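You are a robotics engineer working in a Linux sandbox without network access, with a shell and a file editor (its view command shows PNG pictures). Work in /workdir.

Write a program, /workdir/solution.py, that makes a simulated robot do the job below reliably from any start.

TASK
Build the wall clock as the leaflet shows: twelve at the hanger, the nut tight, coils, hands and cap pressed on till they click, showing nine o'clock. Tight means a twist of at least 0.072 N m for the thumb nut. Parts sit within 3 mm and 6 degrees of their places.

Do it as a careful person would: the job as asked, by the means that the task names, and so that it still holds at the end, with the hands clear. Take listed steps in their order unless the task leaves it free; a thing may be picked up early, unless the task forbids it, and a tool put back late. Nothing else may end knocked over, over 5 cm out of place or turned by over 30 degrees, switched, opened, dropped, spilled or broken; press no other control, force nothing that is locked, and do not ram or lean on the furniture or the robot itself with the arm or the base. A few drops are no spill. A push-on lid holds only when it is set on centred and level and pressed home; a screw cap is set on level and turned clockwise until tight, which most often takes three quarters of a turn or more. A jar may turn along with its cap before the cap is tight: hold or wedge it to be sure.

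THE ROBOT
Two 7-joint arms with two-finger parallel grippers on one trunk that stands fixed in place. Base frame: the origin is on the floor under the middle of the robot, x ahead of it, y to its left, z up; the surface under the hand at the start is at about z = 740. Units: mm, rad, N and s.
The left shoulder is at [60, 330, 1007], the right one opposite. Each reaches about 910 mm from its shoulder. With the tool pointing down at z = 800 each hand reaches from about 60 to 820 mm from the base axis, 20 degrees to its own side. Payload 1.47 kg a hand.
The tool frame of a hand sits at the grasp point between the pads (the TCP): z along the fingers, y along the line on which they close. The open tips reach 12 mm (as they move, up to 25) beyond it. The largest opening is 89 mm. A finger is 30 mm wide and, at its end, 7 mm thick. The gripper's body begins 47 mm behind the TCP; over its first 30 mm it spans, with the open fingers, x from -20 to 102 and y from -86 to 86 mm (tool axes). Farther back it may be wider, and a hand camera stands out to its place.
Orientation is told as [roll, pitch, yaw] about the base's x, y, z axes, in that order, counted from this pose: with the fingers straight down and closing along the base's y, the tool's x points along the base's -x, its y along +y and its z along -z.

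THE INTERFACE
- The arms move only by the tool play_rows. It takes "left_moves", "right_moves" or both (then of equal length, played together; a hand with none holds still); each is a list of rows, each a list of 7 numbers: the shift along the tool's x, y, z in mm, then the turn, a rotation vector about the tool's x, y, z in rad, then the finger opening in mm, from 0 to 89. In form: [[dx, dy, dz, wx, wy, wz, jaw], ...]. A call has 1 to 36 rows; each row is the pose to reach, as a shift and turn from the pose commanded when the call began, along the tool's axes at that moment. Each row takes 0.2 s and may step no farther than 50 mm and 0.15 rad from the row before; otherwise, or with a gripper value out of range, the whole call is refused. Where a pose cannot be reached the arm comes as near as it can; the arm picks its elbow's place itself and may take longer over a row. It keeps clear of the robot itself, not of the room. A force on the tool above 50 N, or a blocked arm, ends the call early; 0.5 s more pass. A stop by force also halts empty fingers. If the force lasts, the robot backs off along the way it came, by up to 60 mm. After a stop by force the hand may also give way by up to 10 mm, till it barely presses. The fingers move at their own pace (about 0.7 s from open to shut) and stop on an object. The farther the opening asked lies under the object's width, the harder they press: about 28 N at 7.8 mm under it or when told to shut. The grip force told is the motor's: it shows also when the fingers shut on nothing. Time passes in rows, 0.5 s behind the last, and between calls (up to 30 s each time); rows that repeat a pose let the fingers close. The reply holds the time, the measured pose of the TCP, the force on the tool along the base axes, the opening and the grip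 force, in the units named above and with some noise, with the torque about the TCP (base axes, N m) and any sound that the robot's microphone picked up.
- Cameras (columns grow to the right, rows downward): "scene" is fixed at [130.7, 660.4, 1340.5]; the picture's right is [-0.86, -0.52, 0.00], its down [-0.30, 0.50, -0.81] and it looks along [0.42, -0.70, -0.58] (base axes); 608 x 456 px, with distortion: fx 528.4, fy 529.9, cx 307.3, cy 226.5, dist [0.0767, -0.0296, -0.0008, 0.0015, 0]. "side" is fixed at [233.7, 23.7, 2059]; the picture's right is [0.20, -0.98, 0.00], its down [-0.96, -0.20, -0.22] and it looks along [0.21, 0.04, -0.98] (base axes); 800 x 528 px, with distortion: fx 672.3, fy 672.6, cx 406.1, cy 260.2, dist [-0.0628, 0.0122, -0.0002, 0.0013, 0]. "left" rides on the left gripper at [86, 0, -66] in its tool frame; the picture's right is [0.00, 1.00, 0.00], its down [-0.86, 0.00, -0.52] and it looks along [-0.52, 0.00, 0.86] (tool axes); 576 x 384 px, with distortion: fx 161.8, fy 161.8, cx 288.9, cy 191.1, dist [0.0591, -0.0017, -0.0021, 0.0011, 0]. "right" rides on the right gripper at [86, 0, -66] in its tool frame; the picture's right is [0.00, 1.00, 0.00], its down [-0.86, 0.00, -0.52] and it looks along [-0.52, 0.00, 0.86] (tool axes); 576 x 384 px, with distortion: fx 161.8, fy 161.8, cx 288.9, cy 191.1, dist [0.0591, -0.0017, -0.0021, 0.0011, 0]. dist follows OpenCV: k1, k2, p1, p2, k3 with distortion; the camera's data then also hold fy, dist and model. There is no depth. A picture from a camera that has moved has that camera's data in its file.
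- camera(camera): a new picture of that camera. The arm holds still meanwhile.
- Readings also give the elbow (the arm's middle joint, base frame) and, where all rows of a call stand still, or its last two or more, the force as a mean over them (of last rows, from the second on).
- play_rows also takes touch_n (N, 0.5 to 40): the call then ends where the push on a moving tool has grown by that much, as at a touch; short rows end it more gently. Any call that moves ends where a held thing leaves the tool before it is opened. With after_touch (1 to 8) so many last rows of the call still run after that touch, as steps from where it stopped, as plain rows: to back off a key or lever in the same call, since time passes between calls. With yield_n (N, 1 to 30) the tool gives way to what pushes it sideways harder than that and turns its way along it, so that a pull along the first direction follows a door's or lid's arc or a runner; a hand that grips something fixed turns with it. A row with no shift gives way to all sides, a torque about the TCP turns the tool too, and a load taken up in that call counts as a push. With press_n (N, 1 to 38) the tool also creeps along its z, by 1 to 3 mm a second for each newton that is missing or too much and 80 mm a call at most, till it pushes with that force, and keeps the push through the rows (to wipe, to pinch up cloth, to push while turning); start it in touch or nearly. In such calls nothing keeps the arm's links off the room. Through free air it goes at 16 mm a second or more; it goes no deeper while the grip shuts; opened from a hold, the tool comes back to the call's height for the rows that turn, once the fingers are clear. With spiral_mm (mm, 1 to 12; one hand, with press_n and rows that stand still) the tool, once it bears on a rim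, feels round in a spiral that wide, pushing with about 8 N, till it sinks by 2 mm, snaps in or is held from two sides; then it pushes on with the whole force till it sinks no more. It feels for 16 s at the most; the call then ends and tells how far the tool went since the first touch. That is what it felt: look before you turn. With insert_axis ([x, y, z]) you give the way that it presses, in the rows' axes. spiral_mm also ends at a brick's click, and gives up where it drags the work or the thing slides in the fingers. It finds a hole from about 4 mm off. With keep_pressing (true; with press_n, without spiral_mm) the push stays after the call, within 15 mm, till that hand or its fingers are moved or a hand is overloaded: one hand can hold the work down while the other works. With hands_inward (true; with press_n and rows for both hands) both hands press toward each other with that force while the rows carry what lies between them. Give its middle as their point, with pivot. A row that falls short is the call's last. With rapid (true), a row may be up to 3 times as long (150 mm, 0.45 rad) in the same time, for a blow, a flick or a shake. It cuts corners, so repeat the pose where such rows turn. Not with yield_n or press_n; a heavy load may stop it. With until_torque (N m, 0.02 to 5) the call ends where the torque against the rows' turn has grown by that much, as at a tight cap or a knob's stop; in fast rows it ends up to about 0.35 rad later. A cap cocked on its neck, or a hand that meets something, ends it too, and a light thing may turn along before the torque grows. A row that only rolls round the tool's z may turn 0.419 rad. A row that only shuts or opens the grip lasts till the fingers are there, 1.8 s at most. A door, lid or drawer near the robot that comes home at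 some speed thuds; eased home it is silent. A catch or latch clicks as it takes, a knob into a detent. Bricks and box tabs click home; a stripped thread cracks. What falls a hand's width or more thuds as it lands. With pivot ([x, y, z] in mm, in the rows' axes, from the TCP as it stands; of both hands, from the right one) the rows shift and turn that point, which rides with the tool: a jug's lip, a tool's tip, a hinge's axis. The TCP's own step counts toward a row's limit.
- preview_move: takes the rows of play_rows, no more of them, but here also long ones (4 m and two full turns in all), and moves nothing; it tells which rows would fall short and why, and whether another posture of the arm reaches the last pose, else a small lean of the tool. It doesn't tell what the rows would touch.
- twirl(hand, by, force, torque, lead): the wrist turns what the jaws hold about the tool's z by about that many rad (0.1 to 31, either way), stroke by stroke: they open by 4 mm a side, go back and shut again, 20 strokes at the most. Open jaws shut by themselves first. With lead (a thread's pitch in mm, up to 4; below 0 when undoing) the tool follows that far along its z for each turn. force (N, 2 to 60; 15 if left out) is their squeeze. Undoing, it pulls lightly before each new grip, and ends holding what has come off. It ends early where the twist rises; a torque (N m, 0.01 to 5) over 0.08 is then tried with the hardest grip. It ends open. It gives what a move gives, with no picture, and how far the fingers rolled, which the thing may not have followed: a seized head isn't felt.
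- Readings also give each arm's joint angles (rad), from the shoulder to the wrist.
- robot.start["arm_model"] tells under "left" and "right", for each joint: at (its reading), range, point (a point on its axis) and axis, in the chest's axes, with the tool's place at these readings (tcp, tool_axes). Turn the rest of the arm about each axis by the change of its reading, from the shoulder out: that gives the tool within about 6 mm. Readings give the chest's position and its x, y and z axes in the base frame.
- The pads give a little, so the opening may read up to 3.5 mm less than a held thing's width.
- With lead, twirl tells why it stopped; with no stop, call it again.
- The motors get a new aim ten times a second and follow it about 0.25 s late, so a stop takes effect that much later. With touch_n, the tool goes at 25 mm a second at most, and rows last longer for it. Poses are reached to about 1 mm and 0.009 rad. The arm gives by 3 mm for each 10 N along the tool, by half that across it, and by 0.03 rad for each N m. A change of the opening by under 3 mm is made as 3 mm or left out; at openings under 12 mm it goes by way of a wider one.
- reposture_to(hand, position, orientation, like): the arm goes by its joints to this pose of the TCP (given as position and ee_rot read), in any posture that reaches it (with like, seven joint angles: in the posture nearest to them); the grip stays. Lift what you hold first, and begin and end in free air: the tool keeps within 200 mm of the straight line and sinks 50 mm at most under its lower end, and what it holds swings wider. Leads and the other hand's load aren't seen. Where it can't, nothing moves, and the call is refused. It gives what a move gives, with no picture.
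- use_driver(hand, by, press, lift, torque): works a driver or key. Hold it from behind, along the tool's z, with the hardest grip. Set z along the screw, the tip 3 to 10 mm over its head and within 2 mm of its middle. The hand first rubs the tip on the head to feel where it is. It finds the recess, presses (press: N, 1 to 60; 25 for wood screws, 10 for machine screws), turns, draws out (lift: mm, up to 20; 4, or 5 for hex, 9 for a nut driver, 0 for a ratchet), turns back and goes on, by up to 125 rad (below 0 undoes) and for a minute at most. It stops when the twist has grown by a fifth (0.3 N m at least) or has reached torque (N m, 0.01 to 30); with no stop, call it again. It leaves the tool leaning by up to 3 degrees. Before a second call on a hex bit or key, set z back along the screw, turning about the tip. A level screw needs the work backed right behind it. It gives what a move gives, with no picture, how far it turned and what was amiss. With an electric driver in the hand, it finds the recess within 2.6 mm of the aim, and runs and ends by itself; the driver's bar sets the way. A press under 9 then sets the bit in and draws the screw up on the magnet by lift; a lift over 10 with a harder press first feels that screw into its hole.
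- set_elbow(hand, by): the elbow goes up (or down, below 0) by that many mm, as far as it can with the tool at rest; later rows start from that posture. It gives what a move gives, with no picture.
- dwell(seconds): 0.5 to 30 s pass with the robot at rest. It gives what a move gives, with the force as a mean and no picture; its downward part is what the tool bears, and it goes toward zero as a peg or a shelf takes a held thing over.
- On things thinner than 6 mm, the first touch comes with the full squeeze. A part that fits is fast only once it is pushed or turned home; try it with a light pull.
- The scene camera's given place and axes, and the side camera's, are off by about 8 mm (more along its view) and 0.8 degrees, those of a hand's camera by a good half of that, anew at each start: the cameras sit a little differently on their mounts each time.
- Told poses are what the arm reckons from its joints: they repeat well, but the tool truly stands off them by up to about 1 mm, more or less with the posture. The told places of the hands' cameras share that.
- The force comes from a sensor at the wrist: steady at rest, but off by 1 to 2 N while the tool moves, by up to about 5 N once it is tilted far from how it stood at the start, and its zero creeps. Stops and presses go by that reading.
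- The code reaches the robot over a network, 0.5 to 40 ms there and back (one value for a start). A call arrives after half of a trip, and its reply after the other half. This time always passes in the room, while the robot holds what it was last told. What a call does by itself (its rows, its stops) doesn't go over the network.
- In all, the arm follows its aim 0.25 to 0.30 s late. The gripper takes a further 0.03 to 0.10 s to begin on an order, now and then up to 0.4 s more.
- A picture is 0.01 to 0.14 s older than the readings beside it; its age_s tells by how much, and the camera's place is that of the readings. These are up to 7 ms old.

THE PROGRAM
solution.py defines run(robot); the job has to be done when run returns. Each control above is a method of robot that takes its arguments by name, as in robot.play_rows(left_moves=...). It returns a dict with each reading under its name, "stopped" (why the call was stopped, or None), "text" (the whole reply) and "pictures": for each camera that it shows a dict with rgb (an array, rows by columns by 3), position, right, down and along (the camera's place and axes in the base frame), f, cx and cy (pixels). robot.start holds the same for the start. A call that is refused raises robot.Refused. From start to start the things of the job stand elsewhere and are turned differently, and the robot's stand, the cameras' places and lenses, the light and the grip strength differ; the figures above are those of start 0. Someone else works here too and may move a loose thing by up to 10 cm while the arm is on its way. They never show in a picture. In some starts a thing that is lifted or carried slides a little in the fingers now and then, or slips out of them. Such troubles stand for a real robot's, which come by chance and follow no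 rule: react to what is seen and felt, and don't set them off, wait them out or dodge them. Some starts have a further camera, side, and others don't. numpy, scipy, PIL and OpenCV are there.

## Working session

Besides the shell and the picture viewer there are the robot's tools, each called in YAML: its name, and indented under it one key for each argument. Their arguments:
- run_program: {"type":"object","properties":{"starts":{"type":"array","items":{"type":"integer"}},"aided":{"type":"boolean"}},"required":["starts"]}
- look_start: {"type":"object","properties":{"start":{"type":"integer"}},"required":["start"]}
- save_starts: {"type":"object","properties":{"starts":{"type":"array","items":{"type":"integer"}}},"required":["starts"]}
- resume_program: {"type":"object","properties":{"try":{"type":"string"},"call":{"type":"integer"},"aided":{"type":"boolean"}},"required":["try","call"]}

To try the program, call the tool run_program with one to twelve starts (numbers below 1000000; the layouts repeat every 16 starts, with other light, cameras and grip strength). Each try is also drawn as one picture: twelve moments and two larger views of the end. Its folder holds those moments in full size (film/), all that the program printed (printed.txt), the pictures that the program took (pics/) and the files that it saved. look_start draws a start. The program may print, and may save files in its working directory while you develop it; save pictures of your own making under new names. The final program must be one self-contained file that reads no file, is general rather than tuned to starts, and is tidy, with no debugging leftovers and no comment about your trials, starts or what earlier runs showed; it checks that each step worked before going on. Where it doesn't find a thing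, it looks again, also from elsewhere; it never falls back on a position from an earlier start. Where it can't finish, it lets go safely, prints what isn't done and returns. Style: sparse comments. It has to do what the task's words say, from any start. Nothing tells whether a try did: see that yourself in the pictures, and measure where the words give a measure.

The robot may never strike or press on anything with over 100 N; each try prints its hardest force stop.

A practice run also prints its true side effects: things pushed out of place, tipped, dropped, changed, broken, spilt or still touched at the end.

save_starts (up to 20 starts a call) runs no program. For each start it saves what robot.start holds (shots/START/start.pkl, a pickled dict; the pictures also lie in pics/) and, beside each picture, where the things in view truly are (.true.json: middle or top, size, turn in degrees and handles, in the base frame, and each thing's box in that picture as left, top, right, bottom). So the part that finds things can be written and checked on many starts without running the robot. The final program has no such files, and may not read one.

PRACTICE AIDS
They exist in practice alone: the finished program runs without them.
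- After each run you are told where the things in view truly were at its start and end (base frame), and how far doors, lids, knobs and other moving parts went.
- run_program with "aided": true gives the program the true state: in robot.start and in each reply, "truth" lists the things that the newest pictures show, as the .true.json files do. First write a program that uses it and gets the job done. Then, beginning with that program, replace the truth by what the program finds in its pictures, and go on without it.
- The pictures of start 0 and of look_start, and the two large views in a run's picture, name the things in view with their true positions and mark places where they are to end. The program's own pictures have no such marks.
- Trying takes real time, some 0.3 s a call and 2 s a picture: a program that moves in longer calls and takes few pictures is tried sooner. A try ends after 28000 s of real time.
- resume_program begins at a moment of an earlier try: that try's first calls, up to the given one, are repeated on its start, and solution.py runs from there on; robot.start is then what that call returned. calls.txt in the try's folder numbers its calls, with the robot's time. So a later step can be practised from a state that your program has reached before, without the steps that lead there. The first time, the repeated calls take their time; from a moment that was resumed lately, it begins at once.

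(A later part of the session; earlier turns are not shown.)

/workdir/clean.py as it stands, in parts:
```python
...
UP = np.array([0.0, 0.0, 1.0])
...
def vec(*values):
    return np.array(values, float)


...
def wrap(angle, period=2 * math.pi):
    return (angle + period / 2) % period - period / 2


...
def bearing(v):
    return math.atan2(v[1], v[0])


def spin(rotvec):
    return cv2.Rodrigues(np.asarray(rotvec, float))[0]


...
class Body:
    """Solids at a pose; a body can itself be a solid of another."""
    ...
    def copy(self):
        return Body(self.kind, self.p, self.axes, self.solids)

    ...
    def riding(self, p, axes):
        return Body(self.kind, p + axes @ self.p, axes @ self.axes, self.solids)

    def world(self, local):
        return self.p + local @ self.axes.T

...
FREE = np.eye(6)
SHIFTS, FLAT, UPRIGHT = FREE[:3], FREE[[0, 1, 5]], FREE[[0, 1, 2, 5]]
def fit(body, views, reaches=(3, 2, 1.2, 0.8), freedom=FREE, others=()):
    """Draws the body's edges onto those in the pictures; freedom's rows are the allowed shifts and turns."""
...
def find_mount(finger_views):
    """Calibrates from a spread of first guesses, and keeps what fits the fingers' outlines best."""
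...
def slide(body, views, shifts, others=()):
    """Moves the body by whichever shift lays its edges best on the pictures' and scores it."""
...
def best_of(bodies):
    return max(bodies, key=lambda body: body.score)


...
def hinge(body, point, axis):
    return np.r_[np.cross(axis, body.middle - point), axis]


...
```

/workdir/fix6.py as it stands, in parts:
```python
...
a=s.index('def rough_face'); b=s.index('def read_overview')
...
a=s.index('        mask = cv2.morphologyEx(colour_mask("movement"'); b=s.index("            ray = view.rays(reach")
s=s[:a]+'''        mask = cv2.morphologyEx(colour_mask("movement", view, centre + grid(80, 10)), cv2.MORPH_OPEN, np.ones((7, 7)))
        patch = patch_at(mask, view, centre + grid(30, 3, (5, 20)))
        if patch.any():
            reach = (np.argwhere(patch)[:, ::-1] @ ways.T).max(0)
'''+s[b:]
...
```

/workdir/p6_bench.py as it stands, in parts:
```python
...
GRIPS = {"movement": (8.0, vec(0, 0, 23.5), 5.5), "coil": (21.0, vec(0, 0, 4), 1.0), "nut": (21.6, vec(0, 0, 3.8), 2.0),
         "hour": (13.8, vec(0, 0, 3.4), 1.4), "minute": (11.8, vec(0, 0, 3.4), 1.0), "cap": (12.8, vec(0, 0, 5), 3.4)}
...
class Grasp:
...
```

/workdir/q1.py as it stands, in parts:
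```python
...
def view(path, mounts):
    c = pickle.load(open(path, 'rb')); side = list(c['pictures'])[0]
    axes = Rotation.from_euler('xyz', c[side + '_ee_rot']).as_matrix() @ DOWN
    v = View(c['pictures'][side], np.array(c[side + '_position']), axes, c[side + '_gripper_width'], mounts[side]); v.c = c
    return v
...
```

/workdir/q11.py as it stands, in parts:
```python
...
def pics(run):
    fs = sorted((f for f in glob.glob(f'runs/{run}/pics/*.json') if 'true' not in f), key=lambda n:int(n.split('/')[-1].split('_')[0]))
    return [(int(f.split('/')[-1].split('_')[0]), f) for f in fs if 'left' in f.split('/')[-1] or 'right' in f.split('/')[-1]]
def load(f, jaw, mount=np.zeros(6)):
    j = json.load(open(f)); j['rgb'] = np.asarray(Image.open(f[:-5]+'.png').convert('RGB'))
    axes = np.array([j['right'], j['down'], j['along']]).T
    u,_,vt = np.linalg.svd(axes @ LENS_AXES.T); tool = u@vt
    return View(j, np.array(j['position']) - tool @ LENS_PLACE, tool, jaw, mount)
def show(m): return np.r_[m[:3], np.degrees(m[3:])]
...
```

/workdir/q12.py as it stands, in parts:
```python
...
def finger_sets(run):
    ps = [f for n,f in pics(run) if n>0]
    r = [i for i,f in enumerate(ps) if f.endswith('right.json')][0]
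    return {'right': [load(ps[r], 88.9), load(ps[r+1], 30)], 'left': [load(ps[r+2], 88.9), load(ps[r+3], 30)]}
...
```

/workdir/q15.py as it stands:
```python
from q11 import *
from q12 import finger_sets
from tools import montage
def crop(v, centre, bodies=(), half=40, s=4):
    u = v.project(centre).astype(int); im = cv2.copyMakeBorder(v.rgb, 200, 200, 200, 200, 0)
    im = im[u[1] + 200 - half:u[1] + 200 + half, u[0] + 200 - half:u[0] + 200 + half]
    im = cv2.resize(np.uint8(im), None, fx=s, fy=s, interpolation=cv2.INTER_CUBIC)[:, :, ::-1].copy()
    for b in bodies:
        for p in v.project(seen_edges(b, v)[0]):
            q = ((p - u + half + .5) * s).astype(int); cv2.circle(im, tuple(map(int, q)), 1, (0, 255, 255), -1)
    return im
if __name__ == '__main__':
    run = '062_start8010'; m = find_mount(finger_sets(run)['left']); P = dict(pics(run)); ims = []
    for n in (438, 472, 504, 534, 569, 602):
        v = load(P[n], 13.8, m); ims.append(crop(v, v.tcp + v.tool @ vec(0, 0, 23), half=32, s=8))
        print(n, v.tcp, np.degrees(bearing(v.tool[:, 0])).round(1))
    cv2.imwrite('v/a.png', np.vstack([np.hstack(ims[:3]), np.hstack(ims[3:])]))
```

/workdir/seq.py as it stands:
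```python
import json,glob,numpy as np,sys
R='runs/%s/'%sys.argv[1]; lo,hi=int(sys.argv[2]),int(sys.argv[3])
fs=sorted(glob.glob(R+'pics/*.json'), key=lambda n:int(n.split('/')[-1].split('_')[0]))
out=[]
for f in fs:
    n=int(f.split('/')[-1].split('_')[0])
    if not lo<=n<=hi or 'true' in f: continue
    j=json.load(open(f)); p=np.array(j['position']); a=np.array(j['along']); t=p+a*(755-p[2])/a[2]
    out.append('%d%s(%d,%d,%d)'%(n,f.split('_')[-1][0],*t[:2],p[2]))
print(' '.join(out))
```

```bash
cd /workdir && sed -n 140,233p p6_bench.py; cat q11.py; cat q12.py | head -40; python3 seq.py 062_start8010 425 445
```

```text
def on_edge(body):
    return body.kind in POINTING and abs(body.axes[2, 1]) > 0.85


def grip_of(body):
    """The movement is taken by its bushing and a clock hand across its hub, unless they have fallen over."""
    if body.kind == "movement" and body.tilt > rad(45):
        return BOX_GRIP
    return EDGE_GRIP if on_edge(body) else GRIPS[body.kind]


class Grasp:
    def __init__(self, body, axes, across, depth, spare, grip=None):
        self.width, self.point, _ = grip or grip_of(body)
        self.body, self.axes, self.spare, self.jaw = body, axes, spare, self.width + 6 + 1.5 * spare
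        self.p = body.world(self.point) - axes @ vec(across, 0, tip_depth(self.width) - depth)
        self.held = body.within(self.p, axes)

    def fits(self, bench):
        clear = self.held.distance(hand_points(self.jaw, self.width, 0)[0]).min() > 0.8
        return clear and bench.hand_fits(self.p, self.axes, self.jaw, self.width, self.spare, self.body)


def tool_for(held, goal):
    """The tool's pose that brings the held part to the goal's."""
    tool = goal.axes @ held.axes.T
    return goal.p - tool @ held.p, tool


def closing_lines(body):
    flat = [heading(rad(angle)) for angle in range(0, 180, 15)]
    if grip_of(body) is BOX_GRIP:
        lines = list(body.axes.T[:2])
    elif body.kind in POINTING:
        lines = [body.axes[:, 1 + on_edge(body)]]
        if 0.15 < abs(lines[0][2]) < 0.55:
            lines.append(unit(lines[0] * vec(1, 1, 0)))
    elif body.tilt < LEVEL or body.tilt > math.pi - LEVEL:
        lines = flat
    else:
        lines = [spin(body.axes[:, 2] * rad(turn)) @ unit(np.cross(body.axes[:, 2], UP))
                 for turn in (0, 20, -20, 40, -40)]
        lines += flat[::2] if body.kind == "cap" else []
    return lines + [-one for one in lines]


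def pitched(closing, tilt):
    down = unit(closing * closing[2] - UP)
    return np.c_[np.cross(closing, down), closing, down] @ spin([0, tilt, 0])


def lay_costs(arm, held, width):
    """For each way to hold the tool: how badly the part would be laid down, and how far it would fall."""
    ups = LAY_AXES[:, 2]
    corners = vec(*itertools.product((15, -15), (width / 2 + 13, -width / 2 - 13), [tip_depth(width)]))
    lean, slant = np.degrees(np.arccos(np.clip([ups @ held.axes[:, 2], -ups[:, 2]], -1, 1)))
    fall = np.maximum((held.skin() @ ups.T).min(0) - (corners @ ups.T).min(0) + 1.2, 0)
    too_far = np.maximum(fall - (4 if held.kind == "cap" else 8), 0)
    if held.kind in POINTING:
        rising = ups @ held.axes[:, 0]
        lean = np.where(rising < -0.9, 70 + lean / 4, lean + 90 * (rising > 0.7))
    return lean + 30 * (lean > 35) + 1.5 * fall + 20 * too_far + 0.1 * slant + 999 * (slant > STEEPEST[arm.side]), fall


def plan_fitting(bench, arm, body, goals, grip=None):
    """An upright grasp with which the arm can take the part and bring it to one of the goals."""
    if body.tilt > LEVEL:
        return None
    outward, pointing = bearing(body.p - arm.shoulder), 3 * (body.kind in POINTING)
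    choices = [pitched(closing, 0) for closing in closing_lines(body)]
    choices.sort(key=lambda axes: abs(wrap(bearing(axes[:, 0]) - outward)) - pointing * axes[:, 0] @ body.axes[:, 0])
    choices = [axes for axes in choices if bench.arm_fits(arm, Grasp(body, axes, 0, 2, 1).p, axes)]
    acrosses = (0,) if grip or body.kind == "nut" else (8.5, -8.5) if body.kind == "coil" else (0, 7.5, -7.5)
    for spare, across, axes in itertools.product((4, 1), acrosses, choices):
        squared = Body(body.kind, body.p, spin(UP * bearing(axes[:, 0]))) if body.kind in ROUND else body
        grasp = Grasp(squared, axes, across, (grip or grip_of(body))[2], spare, grip)
        if grasp.fits(bench) and seat_for(bench, arm, grasp.held, goals, body):
            return grasp
    return None


def seat_for(bench, arm, held, goals, without=None):
    """Of the poses in which the part may end, the one that is handiest for the arm."""
    poses = [(*tool_for(held, goal), goal) for goal in goals]
    poses.sort(key=lambda pose: abs(wrap(bearing(pose[1][:, 0]) - bearing(pose[0] - arm.shoulder))))
    width = GRIPS[held.kind][0]
    for p, axes, goal in poses:
        if bench.hand_fits(p, axes, width + 6, width, 0, without, -0.5) and bench.arm_fits(arm, p, axes):
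            return goal
    return None


from clean import *
import glob, json, sys
from PIL import Image
np.set_printoptions(precision=2, suppress=True, linewidth=200)
def pics(run):
    fs = sorted((f for f in glob.glob(f'runs/{run}/pics/*.json') if 'true' not in f), key=lambda n:int(n.split('/')[-1].split('_')[0]))
    return [(int(f.split('/')[-1].split('_')[0]), f) for f in fs if 'left' in f.split('/')[-1] or 'right' in f.split('/')[-1]]
def load(f, jaw, mount=np.zeros(6)):
    j = json.load(open(f)); j['rgb'] = np.asarray(Image.open(f[:-5]+'.png').convert('RGB'))
    axes = np.array([j['right'], j['down'], j['along']]).T
    u,_,vt = np.linalg.svd(axes @ LENS_AXES.T); tool = u@vt
    return View(j, np.array(j['position']) - tool @ LENS_PLACE, tool, jaw, mount)
def show(m): return np.r_[m[:3], np.degrees(m[3:])]
if __name__ == '__main__':
  for run in sys.argv[1:]:
    ps = [f for n,f in pics(run) if n>0]
    fv = [load(ps[4], 88.9), load(ps[5], 30)]
    m = np.zeros(6)
    print(run, ps[4][-14:])
    for k in range(4):
        m = calibrate(m, fv)
        vs = [load(f, 88.9, m) for f in ps[6:10]]
        c = np.mean([v.place for v in vs], 0); c[2] = 768
        d = find_dial(Body('face', c), vs)
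        print('  ', show(m), 'dial', d.p, 'score %.2f tilt %.1f' % (d.score, np.degrees(d.tilt)))
from q11 import *
import pickle, time
def agree(m, fv):
    s = n = 0
    for v in fv:
        v.set_mount(m); p, t = finger_points(v)
        s += edge_terms(v, p, t, 0.8)[2].sum(); n += len(p)
    return s / n
def finger_sets(run):
    ps = [f for n,f in pics(run) if n>0]
    r = [i for i,f in enumerate(ps) if f.endswith('right.json')][0]
    return {'right': [load(ps[r], 88.9), load(ps[r+1], 30)], 'left': [load(ps[r+2], 88.9), load(ps[r+3], 30)]}
if __name__ == '__main__':
    import os
    for run in sorted(os.listdir('runs')):
        if run[:3] not in ('047','048','051','052'): continue
        out = run
        for side, fv in finger_sets(run).items():
            m = calibrate(np.zeros(6), fv); a = agree(m, fv)
            m2 = m
            for k in range(5): m2 = calibrate(m2, fv)
            out += f'  {side[0]} {np.round(m[:3],1)} {a:.2f}' + (f' -> {np.round(m2[:3],1)} {agree(m2,fv):.2f}' if np.abs(m2-m).max()>0.3 else '')
        print(out, flush=True)
428r(678,-82,826) 433l(676,-59,869) 438l(608,149,909)
```

```bash
cd /workdir && grep -n "GRIPS\|POINTING =" p1_base.py p2_shapes.py | head; sed -n '/^GRIPS/,/^$/p' p2_shapes.py p1_base.py; sed -n '/^def slide/,/^$/p;/^def best_of/,/^$/p' p5_find.py p3_view.py; sed -n 1,170p p2_shapes.py | grep -n "hour" ; sed -n '425,445p' runs/062_start8010/calls.txt | cut -c1-220
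```

```text
p2_shapes.py:166:POINTING = {"hour": math.pi / 2, "minute": 0.0}
def slide(body, views, shifts, others=()):
    """Moves the body by whichever shift lays its edges best on the pictures' and scores it."""
    total, count = np.zeros(len(shifts)), 1e-9
    for view in views:
        points, tangents = seen_edges(body, view, others)
        if len(points) > 3:
            every = 1 + len(points) // 150
            points, tangents = points[::every], tangents[::every]
            pixels, _, twice = view.edge_normals(points, tangents)
            rates = np.stack([view.project(points + axis) - view.project(points - axis) for axis in np.eye(3) / 2])
            found = sample(view.soft_tensor, pixels + np.tensordot(shifts, rates, 1))
            total += np.maximum(np.einsum("spk,pk->sp", found, np.float32(twice)), 0).sum(1)
            count += len(points)
    body.p, body.score = body.p + shifts[total.argmax()], total.max() / count
    return body

def best_of(bodies):
    return max(bodies, key=lambda body: body.score)

157:    "hour": [Tube(6.8, 0, 6.3, 2.6), pointer(2.3, 24, 30.3, 3.2)],
164:MIDDLES = {"movement": vec(-8, 0, 8), "coil": vec(0, 0, 5), "nut": vec(0, 0, 4), "hour": vec(7, 0, 3),
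166:POINTING = {"hour": math.pi / 2, "minute": 0.0}
425 1098.2 s play_rows
426 1099.5 s play_rows
427 1104.3 s play_rows
428 1104.3 s camera
429 1109.2 s play_rows
430 1109.2 s camera
431 1114.2 s play_rows
432 1114.2 s camera
433 1115.7 s play_rows
434 1117.2 s reposture_to
435 1120.1 s play_rows
436 1120.1 s camera
437 1125.5 s play_rows
438 1125.5 s camera
439 1130.2 s play_rows
440 1130.2 s camera
441 1136.2 s play_rows
442 1136.2 s camera
443 1140.0 s play_rows
444 1141.5 s reposture_to
445 1148.0 s play_rows
```

```bash
cd /workdir && cat p2_shapes.py
```

```text
def line(a, b, gap=1.5):
    a, b = np.array(a, float), np.array(b, float)
    count = max(2, round(np.linalg.norm(b - a) / gap))
    shares = (np.arange(count)[:, None] + 0.5) / count
    return np.c_[a + shares * (b - a), np.tile(unit(b - a), (count, 1))]


def circle(centre, radius, axis=UP, gap=1.5):
    angles = np.linspace(0, 2 * math.pi, int(np.clip(2 * math.pi * radius / gap, 10, 120)), endpoint=False)[:, None]
    first = unit(np.cross(axis, vec(0.31, 0.89, 0.13)))
    outward = np.cos(angles) * first + np.sin(angles) * np.cross(axis, first)
    return np.c_[centre + radius * outward, np.cross(axis, outward)]


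class Tube:
    """Solids give their distance to points, and the edges seen from an eye as rows of point and tangent."""

    def __init__(self, radius, low, high, hole=0.0, at=(0.0, 0.0)):
        self.radius, self.low, self.high, self.hole, self.at = radius, low, high, hole, vec(*at, 0)
        self.rims = np.vstack([circle(self.at + z * UP, r) for z in (low, high) for r in (radius, hole) if r])

    def distance(self, p):
        r = np.hypot(p[..., 0] - self.at[0], p[..., 1] - self.at[1])
        across = np.maximum(r - self.radius, self.hole - r) if self.hole else r - self.radius
        return np.maximum(across, np.maximum(self.low - p[..., 2], p[..., 2] - self.high))

    def edges(self, eye):
        towards = eye - self.at
        swing = math.acos(min(1, self.radius / max(1e-6, math.hypot(*towards[:2]))))
        feet = [self.at + self.radius * heading(bearing(towards) + side * swing) for side in (-1, 1) if swing]
        return np.vstack([self.rims] + [line(foot + self.low * UP, foot + self.high * UP) for foot in feet])


class Prism:
    def __init__(self, corners, low, high, gap=2.0):
        self.low, self.high = low, high
        feet = np.c_[corners, np.zeros(len(corners))]
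        ends = np.roll(feet, -1, 0)
        self.normals = unit(np.cross(ends - feet, UP))
        self.levels = (self.normals * feet).sum(1)
        self.lines = np.vstack([line(a + z * UP, b + z * UP, gap) for a, b in zip(feet, ends) for z in (low, high)]
                               + [line(a + low * UP, a + high * UP, gap) for a in feet if high - low > 5])

    def distance(self, p):
        return np.maximum((p @ self.normals.T - self.levels).max(-1),
                          np.maximum(self.low - p[..., 2], p[..., 2] - self.high))

    def edges(self, eye):
        return self.lines


def box(xs, ys, zs, gap=3.0):
    return Prism([(xs[0], ys[0]), (xs[1], ys[0]), (xs[1], ys[1]), (xs[0], ys[1])], *zs, gap)


def pointer(half, shoulder, length, thick):
    return Prism([(4, -half), (shoulder, -half), (length, 0), (shoulder, half), (4, half)], 0, thick, 1.5)


class Ball:
    def __init__(self, radius, z, cut=None):
        self.radius, self.centre = radius, z * UP
        self.cut = z - radius if cut is None else cut

    def distance(self, p):
        return np.maximum(np.linalg.norm(p - self.centre, axis=-1) - self.radius, self.cut - p[..., 2])

    def edges(self, eye):
        outline = circle(self.centre, self.radius, unit(eye - self.centre), 1.0)
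        rim = circle(self.cut * UP, math.sqrt(max(0.01, self.radius ** 2 - (self.centre[2] - self.cut) ** 2)), gap=1.0)
        facing = ((rim[:, :3] - self.centre) * (eye - rim[:, :3])).sum(1) > 0
        shown = (facing != (eye[2] < self.cut)) & (self.cut > self.centre[2] - self.radius)
        return np.vstack([outline[outline[:, 2] > self.cut], rim[shown]])


class Marks:
    def __init__(self, *rows):
        self.rows = np.vstack(rows)

    def distance(self, p):
        return np.full(p.shape[:-1], 999.0)

    def edges(self, eye):
        return self.rows


@lru_cache(64)
def skin_of(solids):
    rows = np.vstack([solid.edges(vec(*eye) * 999) for solid in solids for eye in ((1, 0, 0), (0, 1, 0), (1, 1, 0))])
    return np.unique(rows[:, :3].round(1), axis=0)


class Body:
    """Solids at a pose; a body can itself be a solid of another."""

    def __init__(self, kind, p, axes=np.eye(3), solids=None):
        self.kind, self.p, self.axes = kind, np.array(p, float), axes
        self.solids = solids or SOLIDS[kind]
        self.score = 0.0

    @property
    def middle(self):
        return self.world(MIDDLES.get(self.kind, 0 * UP))

    @property
    def tilt(self):
        return math.acos(np.clip(self.axes[2, 2], -1, 1))

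    @property
    def yaw(self):
        return bearing(self.axes[:, 0])

    def copy(self):
        return Body(self.kind, self.p, self.axes, self.solids)

    def skin(self):
        return self.world(skin_of(tuple(self.solids)))

    def within(self, p, axes):
        return Body(self.kind, (self.p - p) @ axes, axes.T @ self.axes, self.solids)

    def riding(self, p, axes):
        return Body(self.kind, p + axes @ self.p, axes @ self.axes, self.solids)

    def world(self, local):
        return self.p + local @ self.axes.T

    def distance(self, points):
        local = (points - self.p) @ self.axes
        return np.min([solid.distance(local) for solid in self.solids], 0)

    def edges(self, eye):
        rows = np.vstack([solid.edges((eye - self.p) @ self.axes) for solid in self.solids])
        points, tangents = self.world(rows[:, :3]), rows[:, 3:] @ self.axes.T
        return np.c_[points, tangents][~self.hides(points, eye)]

    def hides(self, points, eye):
        steps = vec(0.6, 1.4, 2.5, 4, 6.5, 10, 14, 19, 25, 33, 42)[:, None, None]
        return self.distance(points + steps * unit(eye - points)).min(0) < -0.12


# Each part stands on its own z = 0; its x points to twelve, or along a clock hand.
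PINS = [60 * heading(k * math.pi / 2) for k in range(4)]
BAY = [box(sorted((x0 - 8, x1 - 8)), sorted((side * y0, side * 32)), (8, 16.6))
       for side in (1, -1) for x0, x1, y0 in ((-32, 32, 28.75), (28.75, 32, 14), (-28.75, -32, 14))]
SHAFT = [Tube(4, 15, 28.7), Tube(2.6, 28.7, 36.8), Tube(1.5, 36.8, 48.4)]
SOLIDS = {
    "board": [box((-140, 140), (-280, 280), (-12, 0), 8)],
    "case": [Tube(78, 8, 23.4, 70), box((76, 104), (-12, 12), (18, 20)), *BAY,
             *[Tube(r, low, high, at=pin[:2]) for pin in PINS for r, low, high in ((6.2, 8, 24), (2.8, 24, 33.6))]],
    "face": [Tube(80, 0, 4), Tube(79, 4, 12, 72.5)],
    "dial": [Marks(circle(4 * UP, 4.05, gap=1.0), *[circle(pin + 4 * UP, 3.35, gap=1.0) for pin in PINS])],
    "movement": [box((-35.6, 19.4), (-27.5, 27.5), (0, 15)), *SHAFT],
    "box": [box((-27.5, 27.5), (-27.5, 27.5), (-7.5, 7.5), 6)],
    "coil": [Tube(10.4, 0, 8, 3.0), Ball(4.5, 11.9)],
    "nut": [Tube(10.9, 0, 7.5, 4.3)],
    "hour": [Tube(6.8, 0, 6.3, 2.6), pointer(2.3, 24, 30.3, 3.2)],
    "minute": [Tube(5.8, 0, 6.3, 1.7), pointer(2.25, 37, 45, 3.4)],
    "cap": [Ball(6.5, 5.0, 0)],
    "pin": [Tube(2.8, 4, 9.6)],
    "shaft": SHAFT,
    "spot": [Tube(11, 0, 17)],
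}
MIDDLES = {"movement": vec(-8, 0, 8), "coil": vec(0, 0, 5), "nut": vec(0, 0, 4), "hour": vec(7, 0, 3),
           "minute": vec(14, 0, 3), "cap": vec(0, 0, 5)}
POINTING = {"hour": math.pi / 2, "minute": 0.0}
ROUND = ("coil", "nut", "cap")
LEVEL = rad(9)
```

```bash
cd /workdir && sed -n 1,14p p6_bench.py; cat > q16.py <<'E'
from q15 import *
def verbose(body, view):
    kind, sinks = body.kind, np.arange(-12, 3, 0.4)[:, None] * UP
    point = body.world(GRIPS[kind][1])
    turns = np.radians(np.arange(-30, 31, 2))
    seen = best_of(slide(Body(kind, body.p, spin(UP * turn) @ body.axes), [view], sinks) for turn in turns)
    first = seen.copy(); s0 = seen.score
    hinges = [hinge(seen, point, axis) for axis in (UP, view.tool[:, 1])]
    fit(seen, [view], (1.5, 1, 0.8), np.array([FREE[2], np.r_[view.tool[:, 1], 0, 0, 0], *hinges]))
    print('  slide dz %.1f yaw %.1f sc %.2f | fit d' % (first.p[2]-body.p[2], np.degrees(wrap(first.yaw-body.yaw)), s0), seen.p-body.p, 'tilt %.1f yaw %.1f sc %.2f' % (np.degrees(seen.tilt), np.degrees(wrap(seen.yaw-body.yaw)), seen.score))
    return seen
if __name__ == '__main__':
    run = '062_start8010'; m = find_mount(finger_sets(run)['left']); P = dict(pics(run)); ims = []; ims2=[]
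    for n in (438, 472, 504, 534, 569, 602):
        v = load(P[n], 13.8, m)
        print(n, v.tcp, np.degrees(bearing(v.tool[:, 0])).round(1))
        w, pt, depth = GRIPS['hour']
        best=None
        for across in (0, 7.5, -7.5):
            b = Body('hour', vec(0,0,0), spin(UP*math.pi/2))
            g = Grasp(b, v.tool, across, depth, 4)
            body = g.held.riding(v.tcp, v.tool)
            s = verbose(body, v)
            if best is None or s.score > best[1].score: best = (body, s)
        ims.append(crop(v, v.tcp + v.tool @ vec(0, 0, 23), [best[1]], half=32, s=8))
    cv2.imwrite('v/a.png', np.vstack([np.hstack(ims[:3]), np.hstack(ims[3:])]))
E
python3 q16.py
```

```text
CASE_FLOOR, FACE_SEAT = 8.0, 24.0
CASE_PLACE, NEST_PLACE = vec(-35, 0, 0), vec(0, 195, 10)
STANDS = ([box((x - 5, x + 5), (143, 247), (0, 10), 50) for x in (-40, 40)]
          + [Tube(76, 0, CASE_FLOOR, at=CASE_PLACE[:2])]
          + [Tube(7, 0, high, at=(x, side * y)) for x, y, high in ((-100.5, 51.5, 17), (7, 71.5, 17), (57, 17, 26))
             for side in (1, -1)]
          + [Tube(3, 0, 5, at=(-105, -245))])
BACKDROP = [box((0, 500), (-700, 700), (-100, 700), 999)]
SIDE_WALL = [box((-700, 700), (-900, -610), (-20, 900), 999)]


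@lru_cache(64)
438 [608.63 141.81 843.34] -89.8
  slide dz 2.8 yaw 6.0 sc 0.45 | fit d [-0.22 -0.02  3.89] tilt 1.9 yaw 5.6 sc 0.59
  slide dz 2.8 yaw 4.0 sc 0.22 | fit d [-0.13  0.09  2.51] tilt 5.6 yaw 4.0 sc 0.24
  slide dz -3.6 yaw 6.0 sc 0.52 | fit d [ 0.11  0.25 -3.74] tilt 2.0 yaw 6.8 sc 0.52
472 [608.43 140.75 843.2 ] -89.9
  slide dz 2.8 yaw -6.0 sc 0.48 | fit d [-0.   -0.02  3.37] tilt 2.6 yaw -6.5 sc 0.62
  slide dz 2.8 yaw -4.0 sc 0.25 | fit d [-0.7   0.13  2.31] tilt 6.9 yaw -6.5 sc 0.27
  slide dz -4.4 yaw -8.0 sc 0.54 | fit d [ 0.36  0.12 -4.45] tilt 0.8 yaw -6.8 sc 0.50
504 [608.54 141.9  843.02] -89.7
  slide dz 2.8 yaw 6.0 sc 0.45 | fit d [-0.01 -0.02  3.94] tilt 2.1 yaw 5.5 sc 0.67
  slide dz 2.8 yaw 2.0 sc 0.23 | fit d [0.5  0.04 2.33] tilt 2.2 yaw 4.3 sc 0.25
  slide dz -3.6 yaw 6.0 sc 0.54 | fit d [ 0.25  0.2  -3.78] tilt 1.6 yaw 6.2 sc 0.59
534 [608.84 141.73 843.81] -89.9
  slide dz 2.8 yaw 6.0 sc 0.51 | fit d [-0.14 -0.02  3.3 ] tilt 2.0 yaw 6.3 sc 0.63
  slide dz 2.8 yaw 4.0 sc 0.24 | fit d [0.22 0.11 2.54] tilt 6.5 yaw 5.6 sc 0.23
  slide dz -4.8 yaw 6.0 sc 0.56 | fit d [ 0.25  0.35 -4.84] tilt 2.4 yaw 7.5 sc 0.52
569 [609.18 141.99 843.71] 90.2
  slide dz -0.4 yaw 18.0 sc 0.52 | fit d [ 0.2  -0.5   0.31] tilt 8.8 yaw 19.9 sc 0.43
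  slide dz 2.8 yaw 22.0 sc 0.36 | fit d [-0.28 -0.03  4.08] tilt 5.4 yaw 21.5 sc 0.36
  slide dz -10.8 yaw 20.0 sc 0.49 | fit d [ -0.33   0.13 -10.61] tilt 0.5 yaw 18.5 sc 0.30
602 [608.54 141.97 843.07] 89.8
  slide dz 1.2 yaw -6.0 sc 0.62 | fit d [-0.17 -0.11  1.29] tilt 3.0 yaw -6.9 sc 0.56
  slide dz 2.8 yaw -10.0 sc 0.37 | fit d [0.03 0.01 3.68] tilt 0.8 yaw -9.4 sc 0.36
  slide dz -6.8 yaw -4.0 sc 0.58 | fit d [-0.05 -0.84 -7.29] tilt 4.8 yaw -4.5 sc 0.38
```

View /workdir/v/a.png

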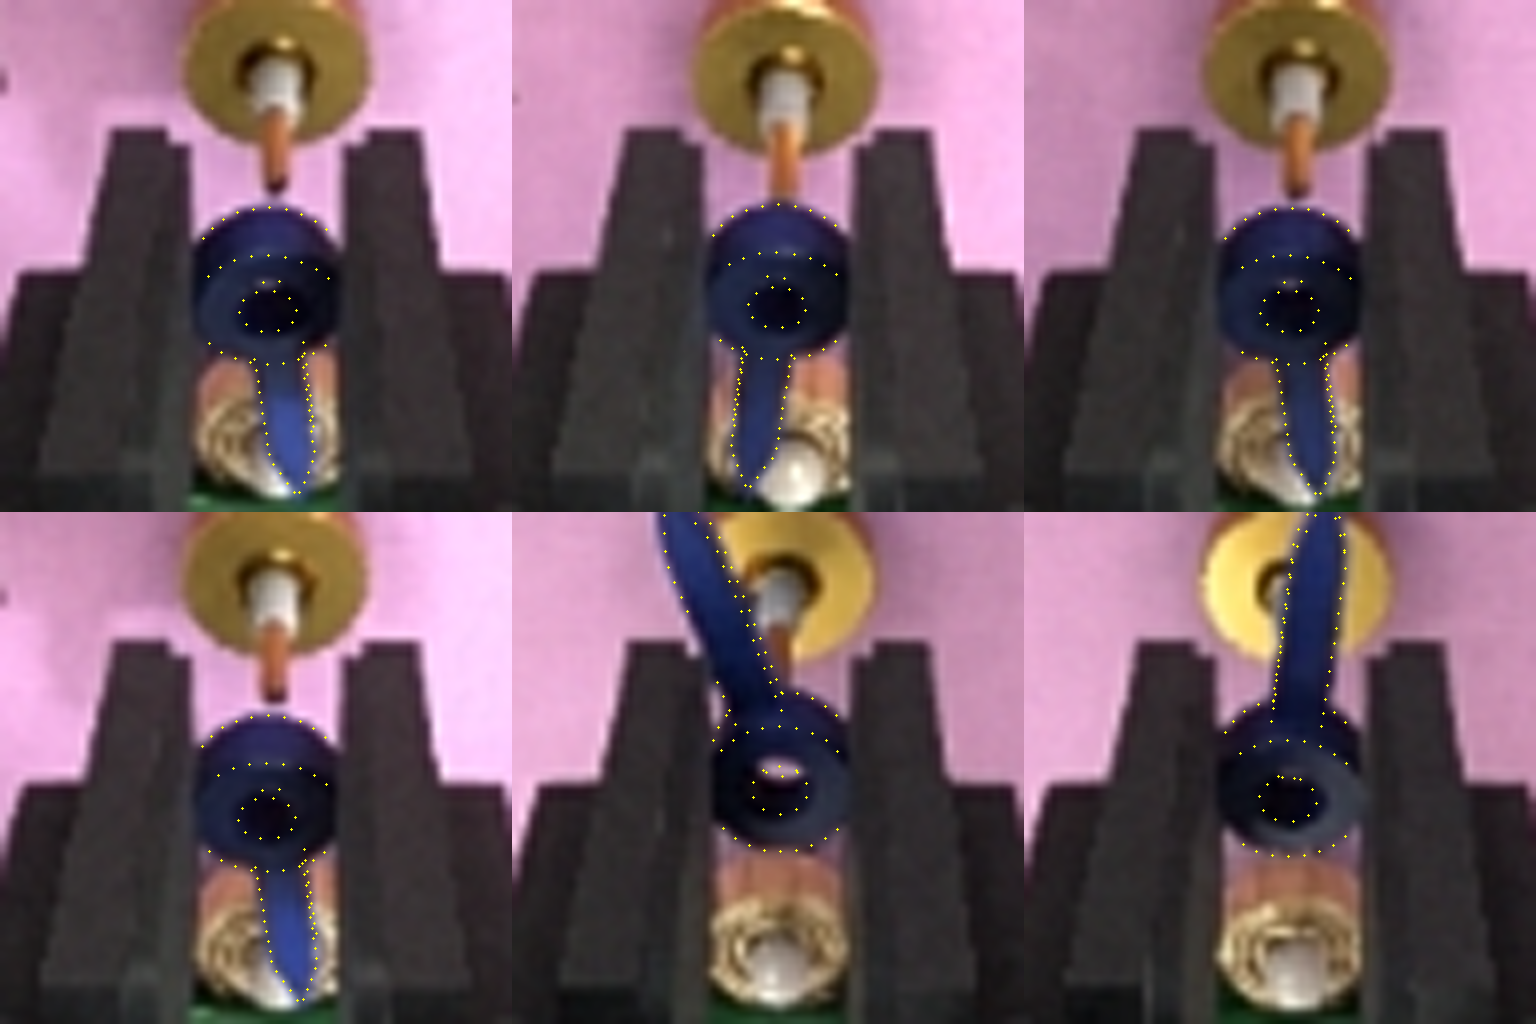

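```bash
cd /workdir && ls runs/062_start8010/ ; python3 seq.py 062_start8010 400 640; python3 - <<'E'
from q11 import *
for n,f in pics('062_start8010'):
    if 395<n<640:
        v=load(f,30); print(n, f[-10:-5], v.tcp.round(1), 'az %.0f tilt %.0f' % (np.degrees(bearing(v.tool[:,0])), np.degrees(np.arccos(-v.tool[2,2]))))
E
sed -n '/^GRIPS/,/^$/p' clean.py; sed -n 211,246p p7_job.py
```

```text
calls.txt
film
film.png
pics
printed.txt
solution.py
405l(676,203,868) 407l(522,172,867) 409l(626,52,868) 411l(626,52,868) 414l(521,172,868) 416l(676,202,868) 420r(673,-17,827) 422r(678,-51,856) 424r(669,-31,856) 428r(678,-82,826) 433l(676,-59,869) 438l(608,149,909) 448l(676,202,868) 450l(521,172,868) 452l(625,52,868) 454l(559,14,855) 458l(533,-7,826) 461l(530,18,827) 463l(593,-22,827) 467l(584,-11,869) 472l(608,147,909) 480l(676,202,868) 482l(522,172,868) 484l(625,53,868) 489l(559,15,855) 491l(533,-7,827) 493l(529,18,827) 495l(593,-22,827) 499l(580,-15,869) 504l(608,148,909) 513l(676,202,868) 515l(522,172,868) 517l(625,53,868) 521l(603,5,854) 523l(563,-22,827) 525l(586,12,827) 527l(620,-10,826) 529l(613,-28,869) 534l(608,149,910) 545l(676,202,868) 547l(521,172,867) 549l(625,53,868) 551l(603,5,854) 555l(563,-22,827) 557l(585,12,827) 559l(620,-9,826) 563l(580,-15,869) 569l(609,134,909) 580l(675,201,868) 582l(522,172,868) 584l(624,54,867) 586l(604,4,855) 588l(564,-22,827) 590l(586,13,827) 592l(620,-9,826) 596l(603,-15,869) 602l(608,134,909) 616l(625,53,868) 618l(522,171,868) 620l(676,202,868) 624l(677,203,868) 626l(521,171,868) 628l(625,53,868) 633r(683,-96,827) 636r(643,-110,827) 638r(656,-151,828) 640r(696,-136,827)
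405 _left [629.3 161.4 844.8] az -139 tilt 25
407 _left [582.2 152.1 844.3] az -19 tilt 25
409 _left [614.3 115.  844.9] az 101 tilt 25
411 _left [614.3 115.  844.9] az 101 tilt 25
414 _left [581.3 152.  844.9] az -19 tilt 25
416 _left [630.3 161.6 844.6] az -139 tilt 25
420 right [673.1 -19.5 803.9] az -110 tilt 25
422 right [655.2 -42.5 790. ] az -20 tilt 0
424 right [660.7 -55.2 789.9] az 70 tilt 0
428 right [677.7 -81.4 803.4] az 145 tilt 25
433 _left [663.9 -48.4 803.1] az -41 tilt 0
438 _left [608.6 141.8 843.3] az -90 tilt 0
448 _left [629.5 161.5 844.4] az -139 tilt 25
450 _left [581.4 152.1 845. ] az -19 tilt 25
452 _left [613.5 115.3 844.8] az 101 tilt 25
454 _left [564.7 -10.2 788.9] az 102 tilt 0
458 _left [534.5  -6.7 803.4] az 11 tilt 25
461 _left [530.7  17.7 803.3] az -63 tilt 25
463 _left [592.  -22.7 803.4] az 177 tilt 25
467 _left [568.5  -3.9 802.9] az -26 tilt 0
472 _left [608.4 140.7 843.2] az -90 tilt 0
480 _left [629.5 160.8 844.7] az -139 tilt 25
482 _left [581.5 152.3 844.7] az -19 tilt 25
484 _left [613.6 114.5 844.5] az 101 tilt 25
489 _left [564.4  -9.8 789.3] az 101 tilt 0
491 _left [534.3  -7.3 803.1] az 12 tilt 25
493 _left [530.1  17.8 803.3] az -63 tilt 25
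495 _left [591.8 -23.  803.4] az 177 tilt 25
499 _left [566.8  -4.4 802.8] az -40 tilt 0
504 _left [608.5 141.9 843. ] az -90 tilt 0
513 _left [629.7 161.  844.7] az -139 tilt 25
515 _left [581.7 151.9 844.8] az -19 tilt 25
517 _left [613.7 115.2 844.7] az 101 tilt 25
521 _left [615.6 -17.3 788.6] az 117 tilt 0
523 _left [564.7 -22.4 803.4] az 12 tilt 25
525 _left [586.9  11.2 803.4] az -78 tilt 25
527 _left [620.5 -10.7 802.6] az -168 tilt 25
529 _left [598.4 -20.1 803.1] az -28 tilt 0
534 _left [608.8 141.7 843.8] az -90 tilt 0
545 _left [629.4 161.3 844.6] az -139 tilt 25
547 _left [581.7 152.1 844.4] az -19 tilt 25
549 _left [614.  115.2 844.4] az 101 tilt 25
551 _left [615.1 -17.8 788.5] az 117 tilt 0
555 _left [564.7 -22.1 803.4] az 12 tilt 25
557 _left [585.6  11.6 803.3] az -78 tilt 25
559 _left [619.6 -10.2 803.1] az -168 tilt 25
563 _left [597.3 -20.  802.8] az 164 tilt 0
569 _left [609.2 142.  843.7] az 90 tilt 0
580 _left [629.3 161.9 844.1] az -139 tilt 25
582 _left [580.9 151.6 844.7] az -19 tilt 25
584 _left [613.3 115.1 843.8] az 101 tilt 25
586 _left [615.5 -17.7 789.6] az 117 tilt 0
588 _left [565.5 -22.  803.4] az 12 tilt 25
590 _left [586.8  12.2 803.5] az -78 tilt 25
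592 _left [620.2  -9.9 802.8] az -168 tilt 25
596 _left [586.7 -12.  803.3] az -14 tilt 0
602 _left [608.5 142.  843.1] az 90 tilt 0
616 _left [613.5 114.6 844.6] az 101 tilt 25
618 _left [581.3 151.8 844.4] az -19 tilt 25
620 _left [629.3 161.3 844.6] az -139 tilt 25
624 _left [629.4 161.7 844.9] az -139 tilt 25
626 _left [581.2 152.1 844.5] az -19 tilt 25
628 _left [613.5 115.  844.6] az 101 tilt 25
633 right [682.2 -98.4 804.3] az -117 tilt 25
636 right [ 645.4 -111.4  804.1] az -27 tilt 25
638 right [ 657.7 -149.6  804.2] az 63 tilt 25
GRIPS = {"movement": (8.0, vec(0, 0, 23.5), 5.5), "coil": (21.0, vec(0, 0, 4), 1.0), "nut": (21.6, vec(0, 0, 3.8), 2.0),
         "hour": (13.8, vec(0, 0, 3.4), 1.4), "minute": (11.8, vec(0, 0, 3.4), 1.0), "cap": (12.8, vec(0, 0, 5), 3.4)}
BOX_GRIP = 55.5, vec(-8, 0, 7.5), 3.0
EDGE_GRIP = 6.5, vec(0, 0, 3.2), 3.0
POINTER_GRIP = 4.6, vec(21.5, 0, 1.7), 1.9
# Where there is no room for those: the coil's pearl, and a clock hand's pointer.
SLIM_GRIPS = {"coil": [(9.0, vec(0, 0, 11.9), 2.0)], "hour": [(4.6, vec(21, 0, 1.7), 0.5)],
              "minute": [(4.5, vec(along, 0, 1.7), 0.5) for along in (21, 35)]}
LAY_AXES = np.array([tool_axes(0, rad(tilt)) for tilt in range(-30, 71, 5)])

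    def release(self, arm, opening=6.0):
        body, arm.held = arm.carried, None
        arm.grip(arm.width + opening)
        arm.move(arm.aim + 45 * UP, step=12)
        return body

    def nest(self, yaw):
        return Body("dial", self.bench.board.world(NEST_PLACE), spin(UP * yaw))

    def laying_pose(self, arm):
        bench, kind = self.bench, arm.held.kind
        if kind == "dial":
            return tool_for(arm.held, self.nest(arm.carried.yaw))
        stages = bench.stages((self.left, arm), {"movement": 42, "minute": 30, "hour": 22}.get(kind, 12))
        pose = plan_laying(bench, arm, sorted(stages, key=lambda stage: apart(stage, arm.carried.middle) < 25))
        if pose is None:
            raise Unfinished(f"there is no room to lay down the {NAMES[kind]}")
        return pose

    def lay_down(self, arm):
        """Where the part touches down too early, something may lie there, so another place is tried."""
        for last in (arm.held.kind == "dial", True):
            p, axes = self.laying_pose(arm)
            self.go(arm, p + 26 * UP, axes)
            if arm.lower(p - 0.5 * UP, 22, 3) < 6 or last:
                break
            self.bench.spots.append(Spot(vec(*arm.carried.middle[:2], self.bench.level_at(arm.carried.middle))))
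            arm.move(p + 40 * UP, step=10)
        way = toppling(arm.carried) * vec(1, 1, 0)
        if way.any():
            rows = straight((arm.aim, axes), (arm.aim + way, axes), 1.7)[:34]
            arm.play(rows[:1] * 2 + rows, press_n=4.0, insert_axis=(-arm.aim_axes[2]).tolist())
        self.expect(self.release(arm, 10))

    def expect(self, body):
        """Notes about where a part that has left the fingers lies."""
```

```bash
cd /workdir && cat > q17.py <<'E'
from q15 import *
run = '062_start8010'; m = find_mount(finger_sets(run)['left']); P = dict(pics(run)); ims = []
print(show(m))
w, pt, depth = GRIPS['hour']
for n, flip in ((433,1), (467,1), (499,1), (529,1), (563,0), (596,0)):
    v = load(P[n], 25.8, m)
    yaw = bearing(v.tool[:,0]) + math.pi*flip
    g = Grasp(Body('hour', vec(0,0,0), spin(UP*yaw)), v.tool, 0, depth, 4)
    body = g.held.riding(v.tcp - 24*UP, v.tool)
    s = fit(body.copy(), [v], (2,1.2,.8), FLAT)
    print(n, body.p, 'fit', (s.p-body.p)@v.tool, np.degrees(wrap(s.yaw-body.yaw)).round(1), round(s.score,2))
    ims.append(crop(v, body.p, [body], half=32, s=8))
cv2.imwrite('v/a.png', np.vstack([np.hstack(ims[:3]), np.hstack(ims[3:])]))
E
python3 q17.py; sed -n '/def shut_on/,/^$/p;/def lower/,/^$/p;/def grip/,/^$/p;/def look/,/^$/p' p4_arm.py;  sed -n '/^def tip_depth/,/^$/p' clean.py
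```

```text
[-3.84  2.88 -3.83 -0.14 -0.07 -0.49]
433 [663.84 -48.45 752.23] fit [ 0.54 -1.   -0.  ] 0.1 0.51
467 [568.57  -3.94 752.03] fit [-0.57 -0.12 -0.  ] 0.2 0.54
499 [566.93  -4.43 751.87] fit [-0.41 -0.35 -0.  ] 0.6 0.54
529 [598.38 -20.13 752.2 ] fit [-0.38  0.05 -0.  ] 1.1 0.55
563 [597.39 -20.   751.83] fit [-0.63  0.13  0.  ] -0.1 0.68
596 [586.66 -11.91 752.38] fit [-0.23  0.15 -0.  ] 0.6 0.59
    def lower(self, p, slow=8.0, touch=4.0, step=1.2):
        """Goes straight to p, the last stretch slowly, unless something is touched; tells how far short it ended."""
        start, way = (self.aim, self.aim_axes), p - self.aim
        near = (p - way * min(1, slow / (np.linalg.norm(way) + 1e-9)), self.aim_axes)
        self.follow(straight(start, near, 4.5) + straight(near, (p, self.aim_axes), step), touch_n=touch)
        return self.p[2] - p[2]

    def grip(self, jaw):
        self.move(jaw=jaw, hold=2)

    def shut_on(self, part):
        """The round cap is held gently, as fingers that drive on would shoot it away if it slid."""
        self.grip(0)
        if part.kind == "cap" and self.width > 9:
            self.grip(self.width - 1.4)

    def look(self):
        reply = self.robot.camera(camera=self.side)
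        self.listen(reply.get("text", ""))
        return View(reply["pictures"][self.side], self.p, self.axes, self.width, self.mount)
def tip_depth(jaw):
    return math.sqrt(55.0 ** 2 - (jaw / 2 - 9) ** 2) - 30.04
```

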